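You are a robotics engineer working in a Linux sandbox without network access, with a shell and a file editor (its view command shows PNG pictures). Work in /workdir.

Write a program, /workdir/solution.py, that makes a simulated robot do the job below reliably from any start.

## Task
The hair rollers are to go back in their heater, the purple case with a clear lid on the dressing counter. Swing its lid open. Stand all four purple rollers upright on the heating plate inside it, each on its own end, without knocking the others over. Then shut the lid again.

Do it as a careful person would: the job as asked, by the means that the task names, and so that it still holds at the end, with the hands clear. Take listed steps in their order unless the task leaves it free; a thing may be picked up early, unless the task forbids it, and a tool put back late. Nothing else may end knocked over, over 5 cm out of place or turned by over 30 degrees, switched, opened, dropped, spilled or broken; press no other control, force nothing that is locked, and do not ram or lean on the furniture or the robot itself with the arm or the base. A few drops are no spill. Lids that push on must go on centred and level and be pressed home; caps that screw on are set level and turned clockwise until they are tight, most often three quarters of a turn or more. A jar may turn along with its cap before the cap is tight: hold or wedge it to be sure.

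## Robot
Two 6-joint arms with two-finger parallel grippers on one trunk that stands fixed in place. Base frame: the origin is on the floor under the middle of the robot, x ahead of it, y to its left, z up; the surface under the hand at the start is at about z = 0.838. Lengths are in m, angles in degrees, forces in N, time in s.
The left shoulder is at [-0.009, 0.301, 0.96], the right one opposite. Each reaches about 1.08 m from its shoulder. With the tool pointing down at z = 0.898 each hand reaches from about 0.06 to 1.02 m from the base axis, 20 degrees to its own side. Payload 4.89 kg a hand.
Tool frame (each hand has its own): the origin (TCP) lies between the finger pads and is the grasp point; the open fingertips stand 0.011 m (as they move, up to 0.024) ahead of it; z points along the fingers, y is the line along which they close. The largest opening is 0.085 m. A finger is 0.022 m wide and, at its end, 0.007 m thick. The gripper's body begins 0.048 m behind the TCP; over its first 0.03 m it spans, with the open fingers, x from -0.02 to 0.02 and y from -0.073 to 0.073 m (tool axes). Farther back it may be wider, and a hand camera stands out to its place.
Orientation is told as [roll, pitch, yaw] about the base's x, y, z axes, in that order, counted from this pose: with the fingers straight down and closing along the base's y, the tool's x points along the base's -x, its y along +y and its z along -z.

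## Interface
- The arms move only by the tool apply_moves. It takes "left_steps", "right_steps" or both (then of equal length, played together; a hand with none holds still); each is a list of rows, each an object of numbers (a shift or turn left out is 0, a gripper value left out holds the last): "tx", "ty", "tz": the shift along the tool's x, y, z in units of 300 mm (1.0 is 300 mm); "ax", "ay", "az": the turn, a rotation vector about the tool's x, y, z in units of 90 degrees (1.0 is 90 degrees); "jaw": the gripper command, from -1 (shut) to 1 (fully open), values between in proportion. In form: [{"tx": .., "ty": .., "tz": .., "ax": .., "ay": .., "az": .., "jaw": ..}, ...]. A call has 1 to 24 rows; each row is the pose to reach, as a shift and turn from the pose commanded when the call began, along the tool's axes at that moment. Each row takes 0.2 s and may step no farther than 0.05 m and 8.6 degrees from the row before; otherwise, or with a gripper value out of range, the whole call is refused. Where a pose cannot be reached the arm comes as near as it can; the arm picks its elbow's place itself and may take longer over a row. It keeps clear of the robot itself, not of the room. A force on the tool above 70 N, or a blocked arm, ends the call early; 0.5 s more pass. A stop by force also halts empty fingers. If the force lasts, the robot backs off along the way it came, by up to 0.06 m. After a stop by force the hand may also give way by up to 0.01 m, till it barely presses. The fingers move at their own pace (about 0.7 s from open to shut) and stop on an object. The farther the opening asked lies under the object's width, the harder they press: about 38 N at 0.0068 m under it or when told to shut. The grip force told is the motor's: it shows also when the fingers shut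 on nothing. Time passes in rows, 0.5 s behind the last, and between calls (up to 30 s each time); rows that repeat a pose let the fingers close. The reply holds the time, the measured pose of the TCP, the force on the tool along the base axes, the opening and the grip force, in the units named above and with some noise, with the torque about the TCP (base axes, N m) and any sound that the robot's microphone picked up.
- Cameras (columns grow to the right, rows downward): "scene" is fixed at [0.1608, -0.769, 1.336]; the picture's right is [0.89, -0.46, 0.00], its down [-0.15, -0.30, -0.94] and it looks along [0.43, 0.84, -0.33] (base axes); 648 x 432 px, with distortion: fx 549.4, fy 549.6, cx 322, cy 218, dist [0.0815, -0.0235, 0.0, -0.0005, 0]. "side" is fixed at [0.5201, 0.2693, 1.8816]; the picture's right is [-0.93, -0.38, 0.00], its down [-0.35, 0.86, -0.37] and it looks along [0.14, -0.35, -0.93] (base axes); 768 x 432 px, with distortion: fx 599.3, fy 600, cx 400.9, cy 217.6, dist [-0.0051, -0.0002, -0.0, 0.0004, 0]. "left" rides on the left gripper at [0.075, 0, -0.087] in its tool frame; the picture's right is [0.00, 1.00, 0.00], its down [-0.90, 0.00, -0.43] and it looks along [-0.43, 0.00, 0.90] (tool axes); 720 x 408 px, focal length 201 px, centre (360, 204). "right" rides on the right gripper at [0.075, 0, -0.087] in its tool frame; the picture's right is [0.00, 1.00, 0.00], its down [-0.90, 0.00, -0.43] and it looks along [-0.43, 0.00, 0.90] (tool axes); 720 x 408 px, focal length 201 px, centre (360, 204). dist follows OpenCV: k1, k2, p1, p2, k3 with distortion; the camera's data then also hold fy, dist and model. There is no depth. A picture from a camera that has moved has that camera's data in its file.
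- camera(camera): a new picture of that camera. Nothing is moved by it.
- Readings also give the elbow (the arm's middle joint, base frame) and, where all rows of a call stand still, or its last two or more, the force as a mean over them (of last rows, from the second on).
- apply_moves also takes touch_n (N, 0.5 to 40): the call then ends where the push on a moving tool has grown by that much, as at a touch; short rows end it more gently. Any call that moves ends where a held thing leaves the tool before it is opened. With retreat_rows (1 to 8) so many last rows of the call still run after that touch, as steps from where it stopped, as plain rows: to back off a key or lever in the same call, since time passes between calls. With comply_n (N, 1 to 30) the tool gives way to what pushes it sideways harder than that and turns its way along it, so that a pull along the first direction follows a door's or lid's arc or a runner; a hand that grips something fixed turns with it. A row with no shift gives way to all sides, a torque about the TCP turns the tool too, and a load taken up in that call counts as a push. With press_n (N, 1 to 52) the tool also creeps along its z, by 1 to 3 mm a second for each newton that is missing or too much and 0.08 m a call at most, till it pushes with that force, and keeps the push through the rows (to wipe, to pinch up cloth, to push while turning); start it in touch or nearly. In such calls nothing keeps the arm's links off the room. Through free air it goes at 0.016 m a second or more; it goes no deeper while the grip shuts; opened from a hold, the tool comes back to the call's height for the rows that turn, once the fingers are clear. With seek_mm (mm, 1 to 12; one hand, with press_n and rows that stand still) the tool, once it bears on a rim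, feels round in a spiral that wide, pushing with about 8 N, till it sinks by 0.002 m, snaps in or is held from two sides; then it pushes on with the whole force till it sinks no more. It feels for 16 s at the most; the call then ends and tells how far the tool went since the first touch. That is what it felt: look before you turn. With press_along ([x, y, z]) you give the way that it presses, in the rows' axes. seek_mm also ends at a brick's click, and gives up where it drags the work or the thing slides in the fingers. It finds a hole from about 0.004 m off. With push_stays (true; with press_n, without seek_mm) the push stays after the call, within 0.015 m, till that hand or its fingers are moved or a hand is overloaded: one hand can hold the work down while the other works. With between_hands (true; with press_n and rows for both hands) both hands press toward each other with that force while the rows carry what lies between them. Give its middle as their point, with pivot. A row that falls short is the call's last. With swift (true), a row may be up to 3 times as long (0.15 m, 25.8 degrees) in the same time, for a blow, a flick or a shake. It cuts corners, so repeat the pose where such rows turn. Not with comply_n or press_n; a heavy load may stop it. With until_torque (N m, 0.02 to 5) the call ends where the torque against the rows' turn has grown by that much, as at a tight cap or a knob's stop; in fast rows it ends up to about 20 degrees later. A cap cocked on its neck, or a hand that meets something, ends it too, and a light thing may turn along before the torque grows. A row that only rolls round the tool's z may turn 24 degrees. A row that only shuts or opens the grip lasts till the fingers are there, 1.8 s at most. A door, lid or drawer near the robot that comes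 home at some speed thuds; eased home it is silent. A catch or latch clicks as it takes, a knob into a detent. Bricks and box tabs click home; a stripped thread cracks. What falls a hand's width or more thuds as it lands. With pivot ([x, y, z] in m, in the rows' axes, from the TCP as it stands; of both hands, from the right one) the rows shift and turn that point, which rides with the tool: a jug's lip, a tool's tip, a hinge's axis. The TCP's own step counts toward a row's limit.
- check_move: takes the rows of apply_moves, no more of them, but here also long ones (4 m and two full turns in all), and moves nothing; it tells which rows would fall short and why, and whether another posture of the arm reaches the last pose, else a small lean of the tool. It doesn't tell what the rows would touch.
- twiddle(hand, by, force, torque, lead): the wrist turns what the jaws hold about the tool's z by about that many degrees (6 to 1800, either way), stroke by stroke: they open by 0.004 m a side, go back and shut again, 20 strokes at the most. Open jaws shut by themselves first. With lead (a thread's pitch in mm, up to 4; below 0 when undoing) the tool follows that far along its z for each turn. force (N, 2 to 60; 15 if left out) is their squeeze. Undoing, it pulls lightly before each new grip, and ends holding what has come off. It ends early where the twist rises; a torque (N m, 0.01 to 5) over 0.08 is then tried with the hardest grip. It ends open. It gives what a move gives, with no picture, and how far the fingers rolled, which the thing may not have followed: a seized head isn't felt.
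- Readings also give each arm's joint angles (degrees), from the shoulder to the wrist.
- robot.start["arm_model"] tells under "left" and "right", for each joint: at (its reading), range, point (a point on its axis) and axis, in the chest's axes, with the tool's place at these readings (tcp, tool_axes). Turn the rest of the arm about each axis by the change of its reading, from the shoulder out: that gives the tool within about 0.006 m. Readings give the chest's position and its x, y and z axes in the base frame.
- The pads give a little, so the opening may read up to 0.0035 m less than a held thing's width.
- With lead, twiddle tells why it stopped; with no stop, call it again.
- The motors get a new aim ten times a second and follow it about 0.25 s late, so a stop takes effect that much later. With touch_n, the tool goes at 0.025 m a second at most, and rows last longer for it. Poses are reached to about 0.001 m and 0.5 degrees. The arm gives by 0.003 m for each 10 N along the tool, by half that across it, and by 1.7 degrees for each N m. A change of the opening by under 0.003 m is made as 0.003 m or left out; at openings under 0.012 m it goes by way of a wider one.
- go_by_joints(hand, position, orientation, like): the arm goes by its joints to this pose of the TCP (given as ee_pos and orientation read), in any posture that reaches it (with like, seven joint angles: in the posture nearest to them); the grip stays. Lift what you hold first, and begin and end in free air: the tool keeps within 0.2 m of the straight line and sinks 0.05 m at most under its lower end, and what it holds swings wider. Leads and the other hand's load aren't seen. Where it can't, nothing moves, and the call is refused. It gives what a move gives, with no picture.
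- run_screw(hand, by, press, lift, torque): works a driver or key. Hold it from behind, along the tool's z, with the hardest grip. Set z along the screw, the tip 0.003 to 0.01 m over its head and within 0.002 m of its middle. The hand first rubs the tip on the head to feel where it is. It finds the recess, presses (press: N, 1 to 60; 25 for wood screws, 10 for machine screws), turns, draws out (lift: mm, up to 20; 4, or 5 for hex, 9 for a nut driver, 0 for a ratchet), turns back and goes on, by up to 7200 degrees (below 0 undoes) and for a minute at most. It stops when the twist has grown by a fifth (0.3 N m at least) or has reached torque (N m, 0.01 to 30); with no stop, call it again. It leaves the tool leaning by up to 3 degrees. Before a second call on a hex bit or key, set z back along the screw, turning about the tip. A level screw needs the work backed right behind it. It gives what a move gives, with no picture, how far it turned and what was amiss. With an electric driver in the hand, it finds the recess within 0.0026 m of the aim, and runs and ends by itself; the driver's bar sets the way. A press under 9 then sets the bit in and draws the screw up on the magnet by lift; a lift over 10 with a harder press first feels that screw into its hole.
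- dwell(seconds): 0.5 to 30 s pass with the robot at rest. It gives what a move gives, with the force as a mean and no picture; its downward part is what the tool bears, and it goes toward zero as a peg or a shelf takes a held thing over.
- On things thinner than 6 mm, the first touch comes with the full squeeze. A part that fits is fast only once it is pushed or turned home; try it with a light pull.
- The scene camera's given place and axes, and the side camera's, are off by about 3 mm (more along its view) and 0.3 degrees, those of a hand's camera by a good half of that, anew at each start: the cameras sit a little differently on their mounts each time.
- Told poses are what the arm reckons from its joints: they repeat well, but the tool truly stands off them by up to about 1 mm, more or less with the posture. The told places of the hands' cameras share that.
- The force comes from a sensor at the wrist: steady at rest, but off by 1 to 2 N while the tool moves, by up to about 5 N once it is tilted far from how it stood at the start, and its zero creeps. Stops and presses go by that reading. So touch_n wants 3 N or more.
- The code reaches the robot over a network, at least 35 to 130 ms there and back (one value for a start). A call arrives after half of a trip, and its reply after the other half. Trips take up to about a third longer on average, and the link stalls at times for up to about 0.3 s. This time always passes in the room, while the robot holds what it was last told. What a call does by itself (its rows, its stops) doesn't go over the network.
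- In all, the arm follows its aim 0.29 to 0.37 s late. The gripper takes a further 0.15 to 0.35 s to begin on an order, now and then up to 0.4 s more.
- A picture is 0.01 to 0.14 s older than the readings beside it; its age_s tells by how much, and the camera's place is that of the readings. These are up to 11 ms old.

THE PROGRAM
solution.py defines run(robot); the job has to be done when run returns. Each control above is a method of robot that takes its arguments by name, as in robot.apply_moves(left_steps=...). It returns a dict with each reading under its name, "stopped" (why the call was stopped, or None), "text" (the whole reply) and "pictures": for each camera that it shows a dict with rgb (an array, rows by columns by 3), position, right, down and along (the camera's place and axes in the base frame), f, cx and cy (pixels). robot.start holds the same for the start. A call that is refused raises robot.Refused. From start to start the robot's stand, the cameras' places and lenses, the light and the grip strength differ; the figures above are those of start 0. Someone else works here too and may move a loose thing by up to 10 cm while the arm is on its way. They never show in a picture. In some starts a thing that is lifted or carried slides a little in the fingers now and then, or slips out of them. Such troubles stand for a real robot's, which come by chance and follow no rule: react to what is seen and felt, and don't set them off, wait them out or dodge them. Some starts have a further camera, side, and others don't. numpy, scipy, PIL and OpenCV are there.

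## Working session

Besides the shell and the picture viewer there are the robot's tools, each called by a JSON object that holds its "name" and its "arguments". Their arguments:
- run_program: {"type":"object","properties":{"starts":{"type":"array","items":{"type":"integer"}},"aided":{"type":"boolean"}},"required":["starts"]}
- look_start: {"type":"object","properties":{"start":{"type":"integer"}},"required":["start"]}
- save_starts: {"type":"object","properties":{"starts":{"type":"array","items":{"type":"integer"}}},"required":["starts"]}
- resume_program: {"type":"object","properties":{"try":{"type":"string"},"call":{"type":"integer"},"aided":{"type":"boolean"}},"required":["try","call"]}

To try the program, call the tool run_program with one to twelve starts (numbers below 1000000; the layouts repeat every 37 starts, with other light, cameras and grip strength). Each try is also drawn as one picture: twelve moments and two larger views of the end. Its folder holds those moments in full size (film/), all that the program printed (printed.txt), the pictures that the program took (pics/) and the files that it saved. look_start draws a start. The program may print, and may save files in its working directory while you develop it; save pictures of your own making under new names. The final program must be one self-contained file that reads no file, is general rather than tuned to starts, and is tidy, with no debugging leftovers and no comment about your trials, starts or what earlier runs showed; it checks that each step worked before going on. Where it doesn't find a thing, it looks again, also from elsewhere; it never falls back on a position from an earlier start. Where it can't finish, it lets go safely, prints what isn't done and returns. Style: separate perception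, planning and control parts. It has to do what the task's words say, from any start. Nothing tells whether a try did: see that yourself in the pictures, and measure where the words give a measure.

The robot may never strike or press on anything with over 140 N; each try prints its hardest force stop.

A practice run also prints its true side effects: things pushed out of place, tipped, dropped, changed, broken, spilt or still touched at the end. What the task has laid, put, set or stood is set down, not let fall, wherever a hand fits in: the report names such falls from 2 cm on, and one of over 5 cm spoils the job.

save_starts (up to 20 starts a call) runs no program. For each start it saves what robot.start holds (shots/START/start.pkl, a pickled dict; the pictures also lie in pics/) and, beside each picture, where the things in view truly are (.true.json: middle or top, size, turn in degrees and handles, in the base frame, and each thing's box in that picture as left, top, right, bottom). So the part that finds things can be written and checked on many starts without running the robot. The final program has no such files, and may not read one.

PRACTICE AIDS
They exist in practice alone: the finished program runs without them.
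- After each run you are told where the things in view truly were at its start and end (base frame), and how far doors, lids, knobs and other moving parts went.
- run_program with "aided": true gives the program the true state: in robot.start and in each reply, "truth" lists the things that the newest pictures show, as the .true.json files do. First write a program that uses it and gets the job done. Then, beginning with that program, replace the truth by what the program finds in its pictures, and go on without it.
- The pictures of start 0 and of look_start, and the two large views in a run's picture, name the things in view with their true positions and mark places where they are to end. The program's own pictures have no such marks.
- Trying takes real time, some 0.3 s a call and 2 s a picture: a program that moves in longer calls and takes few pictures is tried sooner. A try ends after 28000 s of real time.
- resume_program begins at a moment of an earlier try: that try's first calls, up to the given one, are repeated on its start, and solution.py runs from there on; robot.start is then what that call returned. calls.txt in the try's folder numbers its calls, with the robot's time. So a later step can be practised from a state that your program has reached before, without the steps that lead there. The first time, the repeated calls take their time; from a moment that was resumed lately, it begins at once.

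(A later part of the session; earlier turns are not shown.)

```bash
cd /workdir && ls && cat build.sh && wc -l src/* && cat src/a_shapes.py src/b_perception.py
```

```text
__pycache__
build.sh
crop.py
data.py
dev
geo.py
m.py
mont.py
pics
pl.py
runs
shots
showlog.py
solution.py
src
src_v1
start0
t1.py
t10.py
t11.py
t12.py
t13.py
t14.py
t15.py
t16.py
t17.py
t18.py
t19.py
t2.py
t20.py
t21.py
t22.py
t3.py
t30.py
t31.py
t4.py
t5.py
t6.py
t7.py
t8.py
t9.py
tools_list.py
v
#!/bin/sh
cd /workdir; cat src/a_shapes.py src/b_perception.py src/c_planning.py src/d_control.py src/e_job.py $@ > solution.py; python3 -m py_compile solution.py; wc -l solution.py
  208 src/a_shapes.py
  317 src/b_perception.py
  208 src/c_planning.py
  112 src/d_control.py
  279 src/e_job.py
   50 src/z_dev.py
 1174 total
"""Puts the four hair rollers back into their heater: opens the lid, stands them on the plate, shuts the lid.

Lengths are in metres and angles in degrees, in the robot's base frame unless a name says otherwise.
The file has five parts: shapes, perception, planning, control and the job that ties them together.
"""
import itertools
from collections import namedtuple

import cv2
import numpy as np
from scipy import ndimage
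from scipy.spatial.transform import Rotation

# ======================================================================================================================
# Shapes: the things and the hand
# ======================================================================================================================

COUNTER_Z = 0.838
ROLLER_COUNT = 4
UP = np.array([0.0, 0.0, 1.0])
FINGERS_DOWN = np.diag([-1.0, 1.0, -1.0])
FULL_OPENING = 0.085
READY_OPENING = 0.06


def turn(axes, degrees):
    return Rotation.from_euler(axes, degrees, degrees=True).as_matrix()


def unit(vector):
    return vector / np.linalg.norm(vector)


def gap(point, other):
    return np.linalg.norm(point - other)


def without(things, one):
    return [thing for thing in things if thing is not one]


def box(xs, ys, zs):
    return np.array(list(itertools.product(xs, ys, zs)), float)


def rounded_rectangle(half_x, half_y, radius, z):
    angles = np.radians(np.concatenate([start + np.linspace(0, 90, 7) for start in (0, 90, 180, 270)]))
    centres = np.repeat([(1, 1), (-1, 1), (-1, -1), (1, -1)], 7, axis=0) * [half_x - radius, half_y - radius]
    return np.c_[centres + radius * np.c_[np.cos(angles), np.sin(angles)], np.full(len(angles), z)]


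def slab_distance(*excesses):
    """Signed distance to a solid, from how far points lie beyond each of its mutually square bounds."""
    excesses = np.array(excesses)
    return np.linalg.norm(np.maximum(excesses, 0), axis=0) + np.minimum(excesses.max(0), 0)


class Pose(namedtuple("Pose", "position axes")):
    """A frame: its origin and, as columns, its axes."""

    def to_world(self, points):
        return np.asarray(points) @ self.axes.T + self.position

    def to_local(self, points):
        return (np.asarray(points) - self.position) @ self.axes

    def shifted(self, shift):
        return Pose(self.position + shift, self.axes)

    def at_least(self, height):
        """Raised, if need be, to that height over the counter."""
        return self.shifted(max(COUNTER_Z + height - self.position[2], 0) * UP)

    def turn_to(self, other):
        """The rotation vector, in this frame's axes, that leads to the other frame's orientation."""
        return Rotation.from_matrix(self.axes.T @ other.axes).as_rotvec(degrees=True)


class Roller(namedtuple("Roller", "centre axis")):
    RADIUS, LENGTH = 0.015, 0.064

    @classmethod
    def standing(cls, foot):
        return cls(foot + cls.LENGTH / 2 * UP, UP)

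    @classmethod
    def lying(cls, foot, heading):
        return cls(foot + cls.RADIUS * UP, unit(heading * [1, 1, 0]))

    @property
    def tilt(self):
        return np.degrees(np.arccos(min(abs(self.axis[2]), 1.0)))

    @property
    def upright(self):
        return self.tilt < 0.1

    @property
    def frame(self):
        across = unit(np.cross(self.axis, [1.0, 0.0, 0.0] if self.upright else UP))
        return Pose(self.centre, np.c_[across, np.cross(self.axis, across), self.axis])

    def relative_to(self, frame):
        return Roller(frame.to_local(self.centre), self.axis @ frame.axes)

    def riding_on(self, frame):
        return Roller(frame.to_world(self.centre), frame.axes @ self.axis)

    def rings(self, radius, heights, count=20):
        angles, heights = (grid.ravel() for grid in np.meshgrid(np.arange(count) * 2 * np.pi / count, heights))
        return self.frame.to_world(np.c_[radius * np.cos(angles), radius * np.sin(angles), heights])

    def hull(self, radius=RADIUS):
        return self.rings(radius, (-self.LENGTH / 2, self.LENGTH / 2))

    def distance(self, points):
        x, y, z = self.frame.to_local(points).T
        return slab_distance(np.hypot(x, y) - self.RADIUS, np.abs(z) - self.LENGTH / 2)


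class Case(namedtuple("Case", "x y yaw lid")):
    """The heater and the angle of its lid. Its frame stands on the counter under its middle, x toward the hinge."""

    # Outlines from above: half depth, half width, corner radius.
    BODY, TOP, WELL = (0.069, 0.124, 0.03), (0.0665, 0.1235, 0.03), (0.0617, 0.108, 0.03)
    PLATE_Z, RIM_Z, LID_HEIGHT = 0.035, 0.076, 0.05
    HINGE = np.array([0.072, 0.0, RIM_Z])
    TAB_REACH, TAB_WIDTH = (0.142, 0.157), 0.04
    SHELF_X, SHELF_Z = 0.055, 0.38

    @property
    def frame(self):
        return Pose(np.array([self.x, self.y, COUNTER_Z]), turn("z", self.yaw))

    @property
    def lid_frame(self):
        return Pose(self.frame.to_world(self.HINGE), self.frame.axes @ turn("y", self.lid))

    def rim(self, outline, z=RIM_Z):
        return self.frame.to_world(rounded_rectangle(*outline, z))

    def body_hull(self, bottom=0.0):
        return np.vstack([self.rim(self.TOP), self.rim(self.BODY, self.RIM_Z - 0.006), self.rim(self.BODY, bottom)])

    def lid_hull(self):
        shell = np.vstack([rounded_rectangle(*self.BODY, z) for z in (0.0, self.LID_HEIGHT)])
        return self.lid_frame.to_world(shell - [self.HINGE[0], 0, 0])

    def tab_hull(self):
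        half = self.TAB_WIDTH / 2
        return self.lid_frame.to_world(box(np.negative(self.TAB_REACH), (-half, half), (0.002, 0.006)))

    def outside(self, outline, points):
        """How far the points lie outside that outline (negative inside)."""
        half_x, half_y, radius = outline
        x, y, _ = np.abs(self.frame.to_local(points)).T
        return slab_distance(x - half_x + radius, y - half_y + radius) - radius

    def distance(self, points):
        """From the points to the walls, the lid's shell, or the shelf over the back of the case."""
        x, _, z = self.frame.to_local(points).T
        within_walls = np.maximum(self.outside(self.BODY, points), -self.outside(self.WELL, points))
        as_if_shut = self.frame.to_world(self.lid_frame.to_local(points) + self.HINGE)
        rise, beside = as_if_shut[:, 2] - COUNTER_Z - self.RIM_Z, self.outside(self.BODY, as_if_shut)
        shell = np.minimum(slab_distance(np.abs(beside), np.abs(rise - self.LID_HEIGHT / 2) - self.LID_HEIGHT / 2),
                           slab_distance(beside, np.abs(rise - self.LID_HEIGHT)))
        return np.min([slab_distance(within_walls, z - self.RIM_Z), shell - 0.005,
                       slab_distance(self.SHELF_X - x, self.SHELF_Z - z)], axis=0)

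    def holds(self, roller):
        return self.outside(self.BODY, roller.centre) < 0

    def floor_under(self, points):
        """The points, moved down to the plate or the counter."""
        heights = COUNTER_Z + self.PLATE_Z * (self.outside(self.BODY, points) < 0)
        return points * [1, 1, 0] + np.multiply.outer(heights, UP)


def tip_reach(opening):
    """How far the fingertips stand ahead of the TCP; the fingers swing on parallel links."""
    link = 0.05715
    return 0.024 - link * (0.9957 - np.sqrt(1 - (opening / 2 / link - 0.0924) ** 2))


def finger_hulls(opening):
    """The parts of the gripper that its own camera sees, in the tool frame."""
    tip, half = tip_reach(opening), opening / 2
    pad = np.vstack([box((-0.011, 0.011), (half, half + 0.008), (tip, tip - 0.038)),
                     box((-0.011, 0.011), (half + 0.015,), (tip - 0.018, tip - 0.038))])
    links = np.vstack([box((-0.012, 0.015), (half + 0.002, half + 0.024), (tip - 0.037,)),
                       box((-0.02, 0.02), (0.005 + 0.35 * half, 0.046 + 0.6 * half), (-0.062, -0.085))])
    palm = box((-0.03, 0.034), (-0.035, 0.035), (-0.062, -0.085))
    return [palm, pad, links, pad * [1, -1, 1], links * [1, -1, 1]]


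def hand_points(opening):
    """Points all over the fingers, the gripper's body, its camera and the wrist, in the tool frame."""
    tip, half = tip_reach(opening), opening / 2
    finger = np.vstack([box(np.linspace(-0.011, 0.011, 4), (half, half + 0.007), np.linspace(tip, tip - 0.0375, 5)),
                        box((-0.007, 0.007), [half + 0.014], (tip - 0.015, tip - 0.026)),
                        box((-0.014, 0, 0.014), (half + 0.01, half + 0.024), (tip - 0.04, tip - 0.05)),
                        box((-0.02, 0, 0.02), np.linspace(0, 0.05 + 0.55 * half, 6), (-0.05, -0.075))])
    body = box(np.linspace(-0.05, 0.038, 6), np.linspace(-0.038, 0.038, 5), (-0.087, -0.12, -0.16))
    camera = box(np.linspace(0.05, 0.097, 4), np.linspace(-0.03, 0.03, 5), (-0.087, -0.117))
    wrist = [rounded_rectangle(0.055, 0.055, 0.055, z)[::3] for z in (-0.2, -0.25, -0.3)]
    return np.vstack([finger, finger * [1, -1, 1], body, camera, *wrist])


# ======================================================================================================================
# Perception: the shapes are fitted to the purple parts of the hand cameras' pictures
# ======================================================================================================================

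PURPLE = 0.09
# Layers of a drawing. GLASS is a bit that is added to whatever shows through the lid.
FOOT, SKIRT, WALL, RIM, WELL, TAB, ROLLER, GLASS = range(1, 9)

Match = namedtuple("Match", "thing quality")


def purpleness(rgb):
    """About 0.2 on the rollers and the case and about 0 on grey, pink or blue things, whatever the light."""
    image = cv2.GaussianBlur(rgb.astype(np.float32), (0, 0), 0.8)
    sample = image[::4, ::4].reshape(-1, 3)
    lit = sample[(sample.mean(1) > 60) & (sample.max(1) < 245)]
    if len(lit) > 100:
        image *= np.median(lit.mean(1, keepdims=True) / np.maximum(lit, 1), axis=0)
    red, green, blue = cv2.split(image)
    off_hue = np.maximum(np.abs(red - blue + 5) - 15, 0)
    chroma = (red + blue) / 2 - green - 1.5 * off_hue
    return np.clip(chroma / (11 * np.sqrt((red + green + blue) / 3 + 8)), 0, 0.22)


def without_bores(purple):
    """Fills in the small dark holes that rollers show when they are seen end on."""
    mask = purple > PURPLE
    holes, _ = ndimage.label(ndimage.binary_fill_holes(mask) & ~mask)
    small = np.bincount(holes.ravel()) < 400
    return np.where(small[holes], 2 * PURPLE, purple)


class View:
    """A hand camera's picture, with the pose and the opening of that hand."""

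    def __init__(self, picture, tool, opening):
        self.tool, self.opening = tool, opening
        self.camera = Pose(np.array(picture["position"]),
                           np.array([picture[name] for name in ("right", "down", "along")]).T)
        self.focal, self.middle = picture["f"], np.array([picture["cx"], picture["cy"]]) - 0.5
        self.grey = cv2.GaussianBlur(picture["rgb"].astype(np.float32).mean(2), (0, 0), 0.8)
        self.purple = purpleness(picture["rgb"])
        self.clear = ~self.cover([tool.to_world(hull) for hull in finger_hulls(opening)], grow=4)

    def project(self, points):
        local = self.camera.to_local(points)
        return self.middle + self.focal * local[..., :2] / np.maximum(local[..., 2:], 0.005)

    def sample(self, image, points):
        pixels = self.project(points)
        return ndimage.map_coordinates(image, [pixels[..., 1], pixels[..., 0]], order=1)

    def outline(self, hull):
        return cv2.convexHull(np.clip(self.project(hull), -4000, 4000).astype(np.float32))[:, 0]

    def cover(self, hulls, grow=0):
        mask = np.zeros(self.purple.shape, np.uint8)
        for hull in hulls:
            if self.camera.to_local(hull)[:, 2].max() > 0.005:
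                cv2.fillConvexPoly(mask, np.round(self.outline(hull)).astype(np.int32), 1)
        return cv2.dilate(mask, cv2.getStructuringElement(cv2.MORPH_ELLIPSE, (2 * grow + 1,) * 2)) > 0

    def usable(self, case=None, rollers=()):
        """The pixels that neither the hand nor these purple things take up."""
        taken = self.cover([roller.hull() for roller in rollers], grow=2)
        if case:
            well = ndimage.binary_erosion(self.cover([case.rim(case.WELL)]), iterations=3, border_value=1)
            taken |= self.cover([case.body_hull()], grow=3) & ~well | self.cover([case.tab_hull()], grow=3)
        return self.clear & ~taken


class CameraMount:
    """Learns, from the outline of the finger pads, how far a hand camera sits off its told place."""

    OFFSETS = box(*[np.arange(-0.007, 0.0071, 0.001)] * 3)

    def __init__(self):
        self.contrast, self.pictures = np.zeros(len(self.OFFSETS)), 0

    def correct(self, view):
        if abs(view.opening - READY_OPENING) < 0.002 and self.pictures < 8:
            self.learn(view)
        if self.pictures:
            weights = np.exp(3 * (self.contrast - self.contrast.max()) / self.pictures)
            view.camera = view.camera.shifted(view.tool.axes @ (weights @ self.OFFSETS) / weights.sum())

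    def learn(self, view):
        tip, half = tip_reach(view.opening) - 0.0005, view.opening / 2
        edges = [(box(np.linspace(-0.009, 0.009, 12), [half], [tip]), (0, -1, 0)),
                 (box([-0.011], [half], tip - np.linspace(0.003, 0.033, 12)), (-1, -1, 0)),
                 (box([0.011], half + np.linspace(0.0003, 0.0025, 3), [tip]), (0, 0, 1))]

        def brightness(points):
            return view.sample(view.grey, view.tool.to_world(points - self.OFFSETS[:, None]))

        steps = np.hstack([brightness((points + np.multiply(outward, 0.0006)) * mirror)
                           - brightness((points - np.multiply(outward, 0.0006)) * mirror)
                           for points, outward in edges for mirror in ([1, 1, 1], [1, -1, 1])])
        contrast = (steps / np.sqrt(np.abs(steps) + 10)).mean(1)
        if contrast.max() > 3.5:
            self.contrast += contrast
            self.pictures += 1


class Patch:
    """The part of a view around a thing, in which the thing is drawn and compared with the picture."""

    FINE, MARGIN = 3, 12

    def __init__(self, view, usable, layers):
        pixels = np.vstack([view.project(hull) for label, hull in layers if label != GLASS])
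        self.view = view
        self.low, high = (np.clip(corner, 0, usable.shape[::-1]).astype(int)
                          for corner in (pixels.min(0) - self.MARGIN, pixels.max(0) + self.MARGIN))
        window = np.s_[self.low[1]:high[1], self.low[0]:high[0]]
        self.purple, self.weight = view.purple[window], usable[window].astype(np.float32)

    def labels(self, layers):
        canvas = np.zeros(np.multiply(self.purple.shape, self.FINE), np.uint8)
        for label, hull in layers:
            corners = np.round(((self.view.outline(hull) - self.low + 0.5) * self.FINE - 0.5) * 16).astype(np.int32)
            if label == GLASS:
                canvas |= cv2.fillConvexPoly(np.zeros_like(canvas), corners, GLASS, shift=4)
            else:
                cv2.fillConvexPoly(canvas, corners, label, shift=4)
        return canvas

    def soften(self, image, blur):
        return cv2.GaussianBlur(image * self.weight, (0, 0), blur).ravel()

    def draw(self, labels, levels, blur):
        image = cv2.resize(levels[labels], self.purple.shape[::-1], interpolation=cv2.INTER_AREA)
        return self.soften(cv2.GaussianBlur(image, (0, 0), 1.0), blur)

    def compare(self, layers, blur, variants=()):
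        """What the drawing leaves unexplained when each layer is given the purpleness that suits it best,
        and how the drawing changes within each pair of variants."""
        labels, seen = self.labels(layers), self.soften(self.purple, blur)
        present = np.flatnonzero(np.bincount(labels[::2, ::2].ravel()))
        areas = np.array([self.draw(labels, row, blur) for row in np.eye(16, dtype=np.float32)[present]])
        to_levels = np.linalg.solve(areas @ areas.T + 0.5 * np.eye(len(present)), areas).astype(np.float32)
        levels = np.zeros(16, np.float32)
        levels[present] = to_levels @ seen
        slopes = np.array([self.draw(self.labels(more), levels, blur) - self.draw(self.labels(less), levels, blur)
                           for more, less in variants]).reshape(len(variants), len(seen)) / 2
        return seen - levels[present] @ areas, slopes - slopes @ to_levels.T @ areas


def fit_shape(sights, layers_of, guess, steps, blurs=(4, 3, 2, 1.5, 1, 1), stiffness=0.02):
    """Gauss-Newton fit of a drawn shape to sights, which are pairs of a view and its usable pixels.
    Gives the shape's parameters and the share of the pictures' contrast that it explains."""
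    guess, steps = np.array(guess, float), np.array(steps, float)
    patches = [Patch(view, usable, layers_of(guess)) for view, usable in sights]
    patches = [patch for patch in patches if patch.weight.sum() > 100]
    values = guess
    for blur in blurs:
        normal, pull = stiffness ** 2 * np.eye(len(guess)), stiffness ** 2 * (guess - values) / steps
        variants = [(layers_of(values + step), layers_of(values - step)) for step in np.diag(steps)]
        for patch in patches:
            rest, slopes = patch.compare(layers_of(values), blur, variants)
            trusted = slopes / (1 + (rest / 0.06) ** 2)
            normal, pull = normal + trusted @ slopes.T, pull + trusted @ rest
        values = values + steps * np.clip(np.linalg.solve(normal, pull), -8, 8)
    misfit = spread = 1e-6
    for patch in patches:
        misfit += np.sum(patch.compare(layers_of(values), 1.0)[0] ** 2)
        spread += np.sum(patch.soften(patch.purple - np.average(patch.purple, weights=patch.weight), 1.0) ** 2)
    return values, 1 - misfit / spread


def case_layers(case):
    return [(FOOT, case.body_hull(0.003)), (SKIRT, case.body_hull(0.016)), (WALL, case.body_hull(0.035)),
            (RIM, case.rim(case.TOP)), (WELL, case.rim(case.WELL)), (GLASS, case.lid_hull()), (TAB, case.tab_hull())]


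def roller_layers(roller, core):
    """The pins make the core look thinner or thicker with the background; the ends are a little wider."""
    end = roller.LENGTH / 2
    flanges = [roller.rings(max(core, 0.0143), (side * end, side * (end - 0.003))) for side in (1, -1)]
    return [(ROLLER, hull) for hull in (roller.hull(core), *flanges)]


def find_case(views, near, reach, rollers=()):
    """The case within reach of where it is thought to be, or None. The lid's angle is taken as given."""
    front = -Case.BODY[0]
    purple = np.vstack([box([front], np.linspace(-0.09, 0.09, 7), (0.025, 0.045, 0.065)),
                        rounded_rectangle(0.065, 0.116, 0.03, Case.RIM_Z)[::2],
                        box(np.linspace(-0.03, 0.03, 4), (-0.116, 0.116), [Case.RIM_Z])])
    plain = np.vstack([box([front - 0.02], np.linspace(-0.09, 0.09, 7), [0.0]),
                       box(np.linspace(-0.06, 0.06, 5), (-0.15, 0.15), [Case.RIM_Z]),
                       box((-0.03, 0.0, 0.03), np.linspace(-0.08, 0.08, 4), [Case.RIM_Z])])
    sights = [(view, view.usable(rollers=rollers)) for view in views]
    votes = [(view, cv2.GaussianBlur((np.minimum(view.purple, 0.1) - 0.04) * usable, (0, 0), 2))
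             for view, usable in sights]
    spread, yaws = np.arange(-reach, reach + 0.001, 0.01), near.yaw + np.arange(-30, 31, 7.5)
    places = box(near.x + spread, near.y + spread, [COUNTER_Z])

    def support(points):
        return sum(view.sample(vote, places[:, None] + points).mean(1) for view, vote in votes)

    scores = np.array([support(purple @ turn("z", yaw).T) - support(plain @ turn("z", yaw).T) / 2 for yaw in yaws])
    for _ in range(3):
        turned, place = np.unravel_index(scores.argmax(), scores.shape)
        if scores[turned, place] < 0.015:
            break
        guess = Case(*places[place, :2], yaws[turned], near.lid)
        contents = guess.rim((0.048, 0.095, 0.02))
        values, quality = fit_shape([(view, usable & ~view.cover([contents])) for view, usable in sights],
                                    lambda v: case_layers(Case(*v, near.lid)), guess[:3], (0.001, 0.001, 0.5))
        if quality > 0.6:
            return Case(*values, near.lid)
        scores[:, np.linalg.norm(places - places[place], axis=1) < 0.06] = 0
    return None


def find_lid(views, case, lowest, highest, rollers=()):
    """The lid's angle, if its purple tab shows within that range of angles; else None."""
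    reach = np.linspace(*case.TAB_REACH, 5)[1:-1]
    strips = [box(-reach, ys, [0.004]) for ys in (np.linspace(-0.016, 0.016, 5), (-0.03, -0.026), (0.026, 0.03))]
    images = [(view, view.purple * view.clear) for view in views]

    def contrast(angle):
        frame = case._replace(lid=angle).lid_frame
        return min(on_tab - max(beside) for on_tab, *beside in
                   ([view.sample(image, frame.to_world(strip)).mean() for strip in strips] for view, image in images))

    def case_of(values):
        x, y, _ = case.frame.to_world([0, values[1], 0])
        return Case(x, y, case.yaw, values[0])

    best = max(np.arange(max(lowest, 0.0), highest), key=contrast)
    if contrast(best) < 0.03:
        return None
    tab = case_of([best, 0]).tab_hull()
    sights = [(view, view.usable(rollers=rollers) & view.cover([tab], grow=10)) for view in views]
    values, _ = fit_shape(sights, lambda v: case_layers(case_of(v)), [best, 0], [0.5, 0.001], blurs=(2, 1.5, 1, 1))
    return max(values[0], 0.0)


def fit_roller(views, case, guess, others, free=False):
    """Refines where the roller is and which way it heads; if free, also its height and its tilt."""
    count = 6 if free else 3 if guess.upright else 4

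    def roller_of(values):
        _, x, y, swing, z, dip = np.pad(values, (0, 6 - count))
        return Roller(guess.centre + [x, y, z], unit(guess.frame.axes @ [swing, dip, 1.0]))

    values, quality = fit_shape([(view, view.usable(case, others)) for view in views],
                                lambda v: roller_layers(roller_of(v), 0.014 + np.clip(v[0], -0.002, 0.002)),
                                np.zeros(count), [0.0004, 0.001, 0.001, 0.04, 0.001, 0.04][:count])
    return Match(roller_of(values), quality)


def guess_roller(views, case, feet, others):
    """The roller, standing or lying at one of these places, for which the most purple speaks, or None."""
    votes = [(view, np.clip((without_bores(view.purple) - PURPLE) / 0.03, -2, 1) * view.usable(case, others))
             for view in views]

    def support(centres, points):
        return np.mean([view.sample(vote, centres[:, None] + points).mean(1) for view, vote in votes], axis=0)

    origin, best = np.zeros(3), Match(None, 0.3)
    for roller in [Roller.standing(origin)] + [Roller.lying(origin, turn("z", yaw)[:, 0]) for yaw in range(0, 180, 15)]:
        body = roller.rings(0.011, np.linspace(-0.027, 0.027, 5), count=6)
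        likely = feet[support(feet, roller.centre[None]) >= 0]
        likely = likely[support(likely, body[::4]) > 0]
        scores = support(likely, body) + 0.1 * roller.upright
        if len(scores) and scores.max() > best.quality:
            best = Match(roller._replace(centre=roller.centre + likely[scores.argmax()]), scores.max())
    return best.thing


def settle_roller(views, case, guess, others):
    """The roller near the guess: standing or lying flat, unless another pose explains the pictures clearly better."""
    free = fit_roller(views, case, guess, others, free=True)
    foot = case.floor_under(free.thing.centre)
    at_rest = Roller.standing(foot) if free.thing.tilt < 45 else Roller.lying(foot, free.thing.axis)
    differs = abs(free.thing.tilt - at_rest.tilt) > 12 or gap(free.thing.centre, at_rest.centre) > 0.006
    resting = fit_roller(views, case, at_rest, others)
    return free if differs and 1 - free.quality < 0.7 * (1 - resting.quality) else resting


def find_rollers(views, case, middle, half_sizes, known=()):
    """The rollers, besides the known ones, whose middles lie in that rectangle."""
    places = box(*(at + np.arange(-half, half, 0.004) for at, half in zip(middle, half_sizes)), [0.0])
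    places = places[(case.outside(case.BODY, places) > 0.01) | (case.outside(case.WELL, places) < -0.01)]
    candidates, found = [], []
    for _ in range(ROLLER_COUNT + 2):
        guess = guess_roller(views, case, case.floor_under(places), [*known, *candidates])
        if guess is None:
            break
        candidates.append(fit_roller(views, case, guess, [*known, *candidates], free=not guess.upright).thing)
    for index, candidate in enumerate(candidates):
        match = settle_roller(views, case, candidate, [*known, *without(candidates, candidate)])
        candidates[index] = match.thing
        if match.quality > 0.7:
            found.append(match.thing)
    return found


def find_again(views, case, roller, others, least_quality=0.6):
    """The roller, placed more exactly, if it is still where it was; else None."""
    match = fit_roller(views, case, roller, others)
    return match.thing if match.quality > least_quality and gap(match.thing.centre, roller.centre) < 0.006 else None


def find_held_roller(view, case, held, others):
    """The roller between the fingers, in the tool frame; it can have slid along the pads or turned between them."""
    def roller_of(values):
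        return Roller(held.centre + [values[0], 0, values[1]], turn("y", values[2]) @ held.axis)

    values, quality = fit_shape([(view, view.usable(case, others))],
                                lambda v: roller_layers(roller_of(v).riding_on(view.tool), 0.0131),
                                np.zeros(3), (0.001, 0.001, 1.5), stiffness=0.05)
    return Match(roller_of(values), quality)
```

```bash
cd /workdir && cat src/c_planning.py src/d_control.py
```

```text
# ======================================================================================================================
# Planning: where the hand goes; nothing here touches the robot
# ======================================================================================================================

OPEN_ANGLE = 100.0
CARRY_HEIGHT = 0.175
CARRY_PITCH = 20.0
RIGHTING_PITCH = 45.0
FINGER_ROOM = 0.014
SLOTS = ((0.024, -0.063), (0.024, 0.021), (-0.024, -0.021), (-0.024, 0.063))

Grasp = namedtuple("Grasp", "pose opening width")
Load = namedtuple("Load", "roller width for_case")


def tool_axes(pitch, yaw):
    """Fingers down and leaning by pitch toward the heading yaw; the camera is on the side they lean away from."""
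    return turn("yz", [-pitch, yaw]) @ FINGERS_DOWN


def beside_case(case, local, pitch):
    return Pose(case.frame.to_world(local), tool_axes(pitch, case.yaw))


def parking_pose(name):
    return Pose(np.array([0.42, 0.48 if name == "left" else -0.48, COUNTER_Z + 0.38]), tool_axes(0, 0))


def room_lookouts():
    """Poses from which the case is searched for."""
    return [Pose(np.array([0.55, y, COUNTER_Z + 0.33]), tool_axes(20, 0)) for y in (0.0, -0.25, 0.25)]


def case_viewpoints(case, attempt):
    """Two looks into the case from outside the lid's sweep, from other places at each further attempt."""
    middle = (0.0, 0.03, -0.03)[attempt % 3]
    return [beside_case(case, (-0.065, middle + sideways, 0.225), 15) for sideways in (0.045, -0.045)]


def lid_viewpoints(case):
    """Two looks at the raised lid, in which the fingers do not hide its tab."""
    return [beside_case(case, (-0.1, sideways, 0.29), 55) for sideways in (-0.08, 0.08)]


def counter_areas(case):
    """The middles of the parts of the counter that are searched for rollers, the nearest in front of the case first."""
    offsets = [(-0.31, 0), (-0.17, 0), (-0.44, 0), (-0.17, -0.25), (-0.17, 0.25), (-0.38, -0.35), (-0.38, 0.35)]
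    return [case.frame.position + [x, y, 0] for x, y in offsets]


def counter_viewpoints(case, middle, height):
    """Two looks down on that place, from no farther back than the front of the case."""
    x = min(middle[0] + 0.04, case.x - 0.12)
    return [Pose(np.array([x, middle[1] + sideways, COUNTER_Z + height]), tool_axes(0, 0))
            for sideways in (-0.06, 0.06)]


def tab_grip(case):
    """The pads pinch the tab's side edges. The hand hardly turns with the lid: the tab pivots between the pads."""
    share = case.lid / OPEN_ANGLE
    axes = tool_axes(45 - 9.5 * share, case.yaw)
    pinch = case.lid_frame.to_world([-0.150 - 0.001 * share ** 2, 0, 0.004 + 0.0025 * share])
    return Pose(pinch - axes @ [-0.005, 0, 0.0218], axes)


def away_from_tab(case):
    """The shift that takes the open fingers from the tab out of the lid's way."""
    return case.frame.axes @ [-0.065, 0, np.interp(case.lid, (0, OPEN_ANGLE), (0.06, 0.02))]


def lid_swing(case, angle):
    steps = int(abs(angle - case.lid) / 4) + 1
    return [tab_grip(case._replace(lid=lid)) for lid in np.linspace(case.lid, angle, steps + 1)[1:]]


def clearance(pose, opening, things):
    """The least distance from the hand to these things, at that pose and on the way down to it."""
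    rises = np.arange(0, max(COUNTER_Z + CARRY_HEIGHT - pose.position[2], 0) + 0.01, 0.015)
    points = (pose.to_world(hand_points(opening)) + np.multiply.outer(rises, UP)[:, None]).reshape(-1, 3)
    return min(thing.distance(points).min() for thing in things)


def setback(pose, failures):
    """How much it counts against a pose that the hand was stopped on its way to similar ones."""
    return sum(0.02 * np.exp(-(gap(pose.position, failed.position) / 0.03) ** 2
                             - (np.linalg.norm(pose.turn_to(failed)) / 40) ** 2) for failed in failures)


def top_grasps(roller, case):
    """Ways to take a standing roller near its upper end, each with its merit."""
    point = roller.centre + 0.012 * np.sign(roller.axis[2]) * roller.axis
    for yaw, opening in itertools.product(range(-90, 91, 15), (READY_OPENING, 2 * Roller.RADIUS + FINGER_ROOM)):
        axes = tool_axes(CARRY_PITCH, case.yaw + yaw)
        yield 0.2 * opening - 2e-5 * abs(yaw), Grasp(Pose(point - 0.008 * axes[:, 2], axes), opening, 2 * Roller.RADIUS)


def low_grasp(point, pointing, closing, width, room):
    """Closes on that point of a lying roller's axis with the fingertips just clear of what the roller lies on.
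    None where the pads would then hardly reach past the axis."""
    axes = np.c_[np.cross(closing, pointing), closing, pointing]
    sag = np.abs(axes[2, :2]) @ [0.011, (width + room) / 2 + 0.007]
    overlap = (Roller.RADIUS - 0.004 - sag) / -pointing[2]
    pose = Pose(point + (overlap - tip_reach(width)) * pointing, axes)
    return Grasp(pose, width + room, width) if overlap > 0.004 else None


def lying_grasps(roller, case):
    """Ways to take a lying roller from above, by its sides or by its ends, each with its merit."""
    forward = case.frame.axes[:, 0]
    for lean, side in itertools.product((0, 10, 20), (1, -1)):
        pointing = tool_axes(lean, case.yaw)[:, 2]
        across = side * unit(np.cross(pointing, roller.axis))
        options = [(0.2 * room - 0.1 * abs(along),
                    low_grasp(roller.centre + along * roller.axis, pointing, across, 2 * Roller.RADIUS, room))
                   for along in (0, 0.011, -0.011, 0.022, -0.022) for room in (0.03, FINGER_ROOM, 0.008)]
        if roller.tilt > 80:
            square = unit(pointing - (pointing @ roller.axis) * roller.axis)
            options += [(-0.1 * abs(aside), low_grasp(roller.centre + aside * across, square, side * roller.axis,
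                                                      Roller.LENGTH, FINGER_ROOM)) for aside in (0, 0.005, -0.005)]
        yield from ((merit, grasp) for merit, grasp in options if grasp and grasp.pose.axes[:, 0] @ forward < 0.35)


def righting_grasps(roller, case):
    """Takes a roller that lies toward the case aslant by its far end, so that a quarter turn of the hand stands it."""
    toward = roller.axis * np.sign(roller.axis @ case.frame.axes[:, 0])
    if toward @ case.frame.axes[:, 0] > 0.85:
        axes = tool_axes(-RIGHTING_PITCH, np.degrees(np.arctan2(toward[1], toward[0])))
        for room in (0.03, FINGER_ROOM):
            grasp = low_grasp(roller.centre + 0.014 * toward, axes[:, 2], axes[:, 1], 2 * Roller.RADIUS, room)
            yield 0.03 + 0.2 * room, grasp


def best_grasp(roller, case, others, free_spots, failures):
    """The best way to take the roller that keeps the hand clear of the case and the other rollers, or None."""
    options = list(top_grasps(roller, case) if roller.tilt < 35 else lying_grasps(roller, case))
    if roller.tilt > 80 and any(gap(spot, roller.centre) < 0.06 for spot in free_spots):
        options += righting_grasps(roller, case)
    rated = [(merit, clearance(grasp.pose, grasp.opening, [case, *others]), grasp) for merit, grasp in options]
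    rated = [(merit + min(room, 0.012) - setback(grasp.pose, failures), grasp)
             for merit, room, grasp in rated if room > 0.0005]
    return max(rated, key=lambda pair: pair[0])[1] if rated else None


def next_pick(case, inside, outside, free_spots, failures):
    """The roller to take next and how. Fallen rollers leave the case first, if need be after those in their way."""
    fallen = [roller for roller in inside if not roller.upright]
    if fallen:
        wanted = sorted(inside, key=lambda roller: (roller.upright, gap(roller.centre, fallen[0].centre)))
    else:
        wanted = sorted(outside, key=lambda roller: (not roller.upright, gap(roller.centre, case.frame.position)))
    for roller in wanted:
        grasp = best_grasp(roller, case, without(inside + outside, roller), free_spots, failures)
        if grasp:
            return roller, grasp
    return None


def as_gripped(roller, tool, width):
    """The roller in the tool frame, once the pads have centred and straightened it."""
    centre, axis = roller.relative_to(tool)
    return Roller(centre * [1, 0, 1], unit(axis * ([0, 1, 0] if width == Roller.LENGTH else [1, 0, 1])))


def setting_pose(load, foot, yaw):
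    """The hand's pose at which its roller stands on that place or, if the hand would lean too far, lies along yaw."""
    x, _, z = load.roller.axis
    lean = (np.degrees(np.arctan2(x, z)) + 90) % 180 - 90
    if load.width == Roller.LENGTH:
        axes, height = tool_axes(0, yaw + 90), Roller.RADIUS
    elif abs(lean) > RIGHTING_PITCH + 10:
        axes, height = tool_axes(lean - 90 * np.sign(lean), yaw), Roller.RADIUS
    else:
        axes, height = tool_axes(lean, yaw), Roller.LENGTH / 2
    return Pose(foot + height * UP - axes @ load.roller.centre, axes)


def room_to_set(load, pose, things):
    """The least distance from these things to the roller and to the hand that lets go of it at that pose."""
    body = load.roller.riding_on(pose).rings(Roller.RADIUS, np.linspace(-0.5, 0.5, 5) * Roller.LENGTH)
    return min(clearance(pose, load.width + FINGER_ROOM, things), *(thing.distance(body).min() for thing in things))


def pose_on_plate(case, load, rollers, failures):
    """Stands the roller on the next place of a zigzag, back row first, else wherever there is most room; or None."""
    def pose_at(slot):
        return setting_pose(load, case.frame.to_world([*slot, case.PLATE_Z]), case.yaw)

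    def room(pose):
        return room_to_set(load, pose, [case, *rollers]) - setback(pose, failures) / 2

    pose = next((pose for pose in map(pose_at, SLOTS) if room(pose) > 0.008), None)
    if pose is None:
        anywhere = itertools.product((0.032, 0.024, 0, -0.024, -0.032), np.arange(-0.07, 0.071, 0.01))
        pose = max(map(pose_at, anywhere), key=room)
    return pose if room(pose) > 0.002 else None


def pose_on_counter(case, load, rollers, free_spots, failures):
    """Sets the roller on the free spot with the most room around it and toward the case; or None."""
    def merit(pose):
        x, y, _ = case.frame.to_local(pose.position)
        nearest = min([0.1] + [gap(pose.position[:2], roller.centre[:2]) for roller in rollers])
        return nearest + min(-x, 0.3) - 0.2 * abs(y) - 5 * setback(pose, failures)

    poses = [setting_pose(load, spot, case.yaw) for spot in free_spots]
    return max((pose for pose in poses if room_to_set(load, pose, [case, *rollers]) > 0.004), key=merit, default=None)


# ======================================================================================================================
# Control: moving a hand and taking its pictures
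# ======================================================================================================================

class Trouble(Exception):
    """A step did not work out; the job looks again and goes on from what it sees."""


def line(start, goal, step, step_angle=7.0):
    rotation = start.turn_to(goal)
    count = int(max(gap(start.position, goal.position) / step, np.linalg.norm(rotation) / step_angle)) + 1
    return [Pose(start.position + share * (goal.position - start.position),
                 start.axes @ Rotation.from_rotvec(share * rotation, degrees=True).as_matrix())
            for share in np.arange(1, count + 1) / count]


class Hand:
    """One arm with its gripper and camera. Both hands share the dict of the latest readings."""

    MOST_ROWS = 24
    TOUCH_STOP = "as much as was asked"

    def __init__(self, robot, name, readings):
        self.robot, self.name, self.readings = robot, name, readings
        self.mount = CameraMount()

    @property
    def pose(self):
        return Pose(np.array(self.readings[self.name + "_ee_pos"]),
                    turn("xyz", self.readings[self.name + "_orientation"]) @ FINGERS_DOWN)

    @property
    def opening(self):
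        return self.readings[self.name + "_opening"]

    def holds(self, width):
        return abs(self.opening - width) < 0.004 and self.readings[self.name + "_finger_force"] > 5

    def view_in(self, reply):
        view = View(reply["pictures"][self.name], self.pose, self.opening)
        self.mount.correct(view)
        return view

    def look(self):
        return self.view_in(self.robot.camera(camera=self.name))

    def send(self, rows, opening=None, **options):
        """Plays the rows and tells whether a touch ended them; any other stop is trouble."""
        if opening is not None:
            rows = [{**rows[0], "jaw": float(2 * opening / FULL_OPENING - 1)}, *rows[1:]]
        try:
            self.readings.update(self.robot.apply_moves(**{self.name + "_steps": rows}, **options))
        except self.robot.Refused as refusal:
            raise Trouble(f"a move was refused ({refusal})") from refusal
        stopped = self.readings["stopped"]
        if stopped and self.TOUCH_STOP not in stopped:
            raise Trouble(stopped)
        return bool(stopped)

    def follow(self, poses, opening=None, **options):
        """Goes through the poses and tells whether a touch ended the move."""
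        for first in range(0, len(poses), self.MOST_ROWS):
            here = self.pose
            steps = [[*here.to_local(pose.position) / 0.3, *here.turn_to(pose) / 90]
                     for pose in poses[first:first + self.MOST_ROWS]]
            rows = [dict(zip(("tx", "ty", "tz", "ax", "ay", "az"), map(float, step))) for step in steps]
            if self.send(rows, opening, **options):
                return True
        if gap(self.pose.position, poses[-1].position) > 0.008 or np.linalg.norm(self.pose.turn_to(poses[-1])) > 5:
            raise Trouble(f"the {self.name} hand fell short of its goal")
        return False

    def move(self, *goals, opening=None, step=0.035):
        """Straight from goal to goal, through free air."""
        legs = [line(start, goal, step) for start, goal in zip((self.pose, *goals), goals)]
        self.follow(list(itertools.chain(*legs)), opening)

    def rise(self):
        raised = self.pose.at_least(CARRY_HEIGHT)
        if gap(self.pose.position, raised.position) > 0.003:
            self.move(raised, step=0.02)

    def travel(self, goal, opening=None):
        """Up, across and down, so as to pass over what stands on the counter."""
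        self.rise()
        self.move(goal.at_least(CARRY_HEIGHT), goal, opening=opening)

    def feel_toward(self, goal, force=4.0):
        """Goes slowly toward the goal and tells whether something stopped it. A touch has to repeat to count."""
        touches = []
        while len(touches) < 2 or gap(*touches[-2:]) > 0.002:
            touched = self.follow(line(self.pose, goal, 0.005), touch_n=force)
            if not touched or gap(self.pose.position, goal.position) < 0.001:
                return False
            touches.append(self.pose.position)
        return True

    def press_down(self, force):
        self.send([{}] * 10, press_n=force, press_along=(-UP @ self.pose.axes).tolist())

    def set_opening(self, opening):
        self.send([{}], opening)

    def grip(self, width, opening):
        """Shuts the fingers and tells whether they hold something that wide; if not, they go back to that opening."""
        self.set_opening(0)
        if self.holds(width):
            return True
        self.set_opening(opening)
        return False
```

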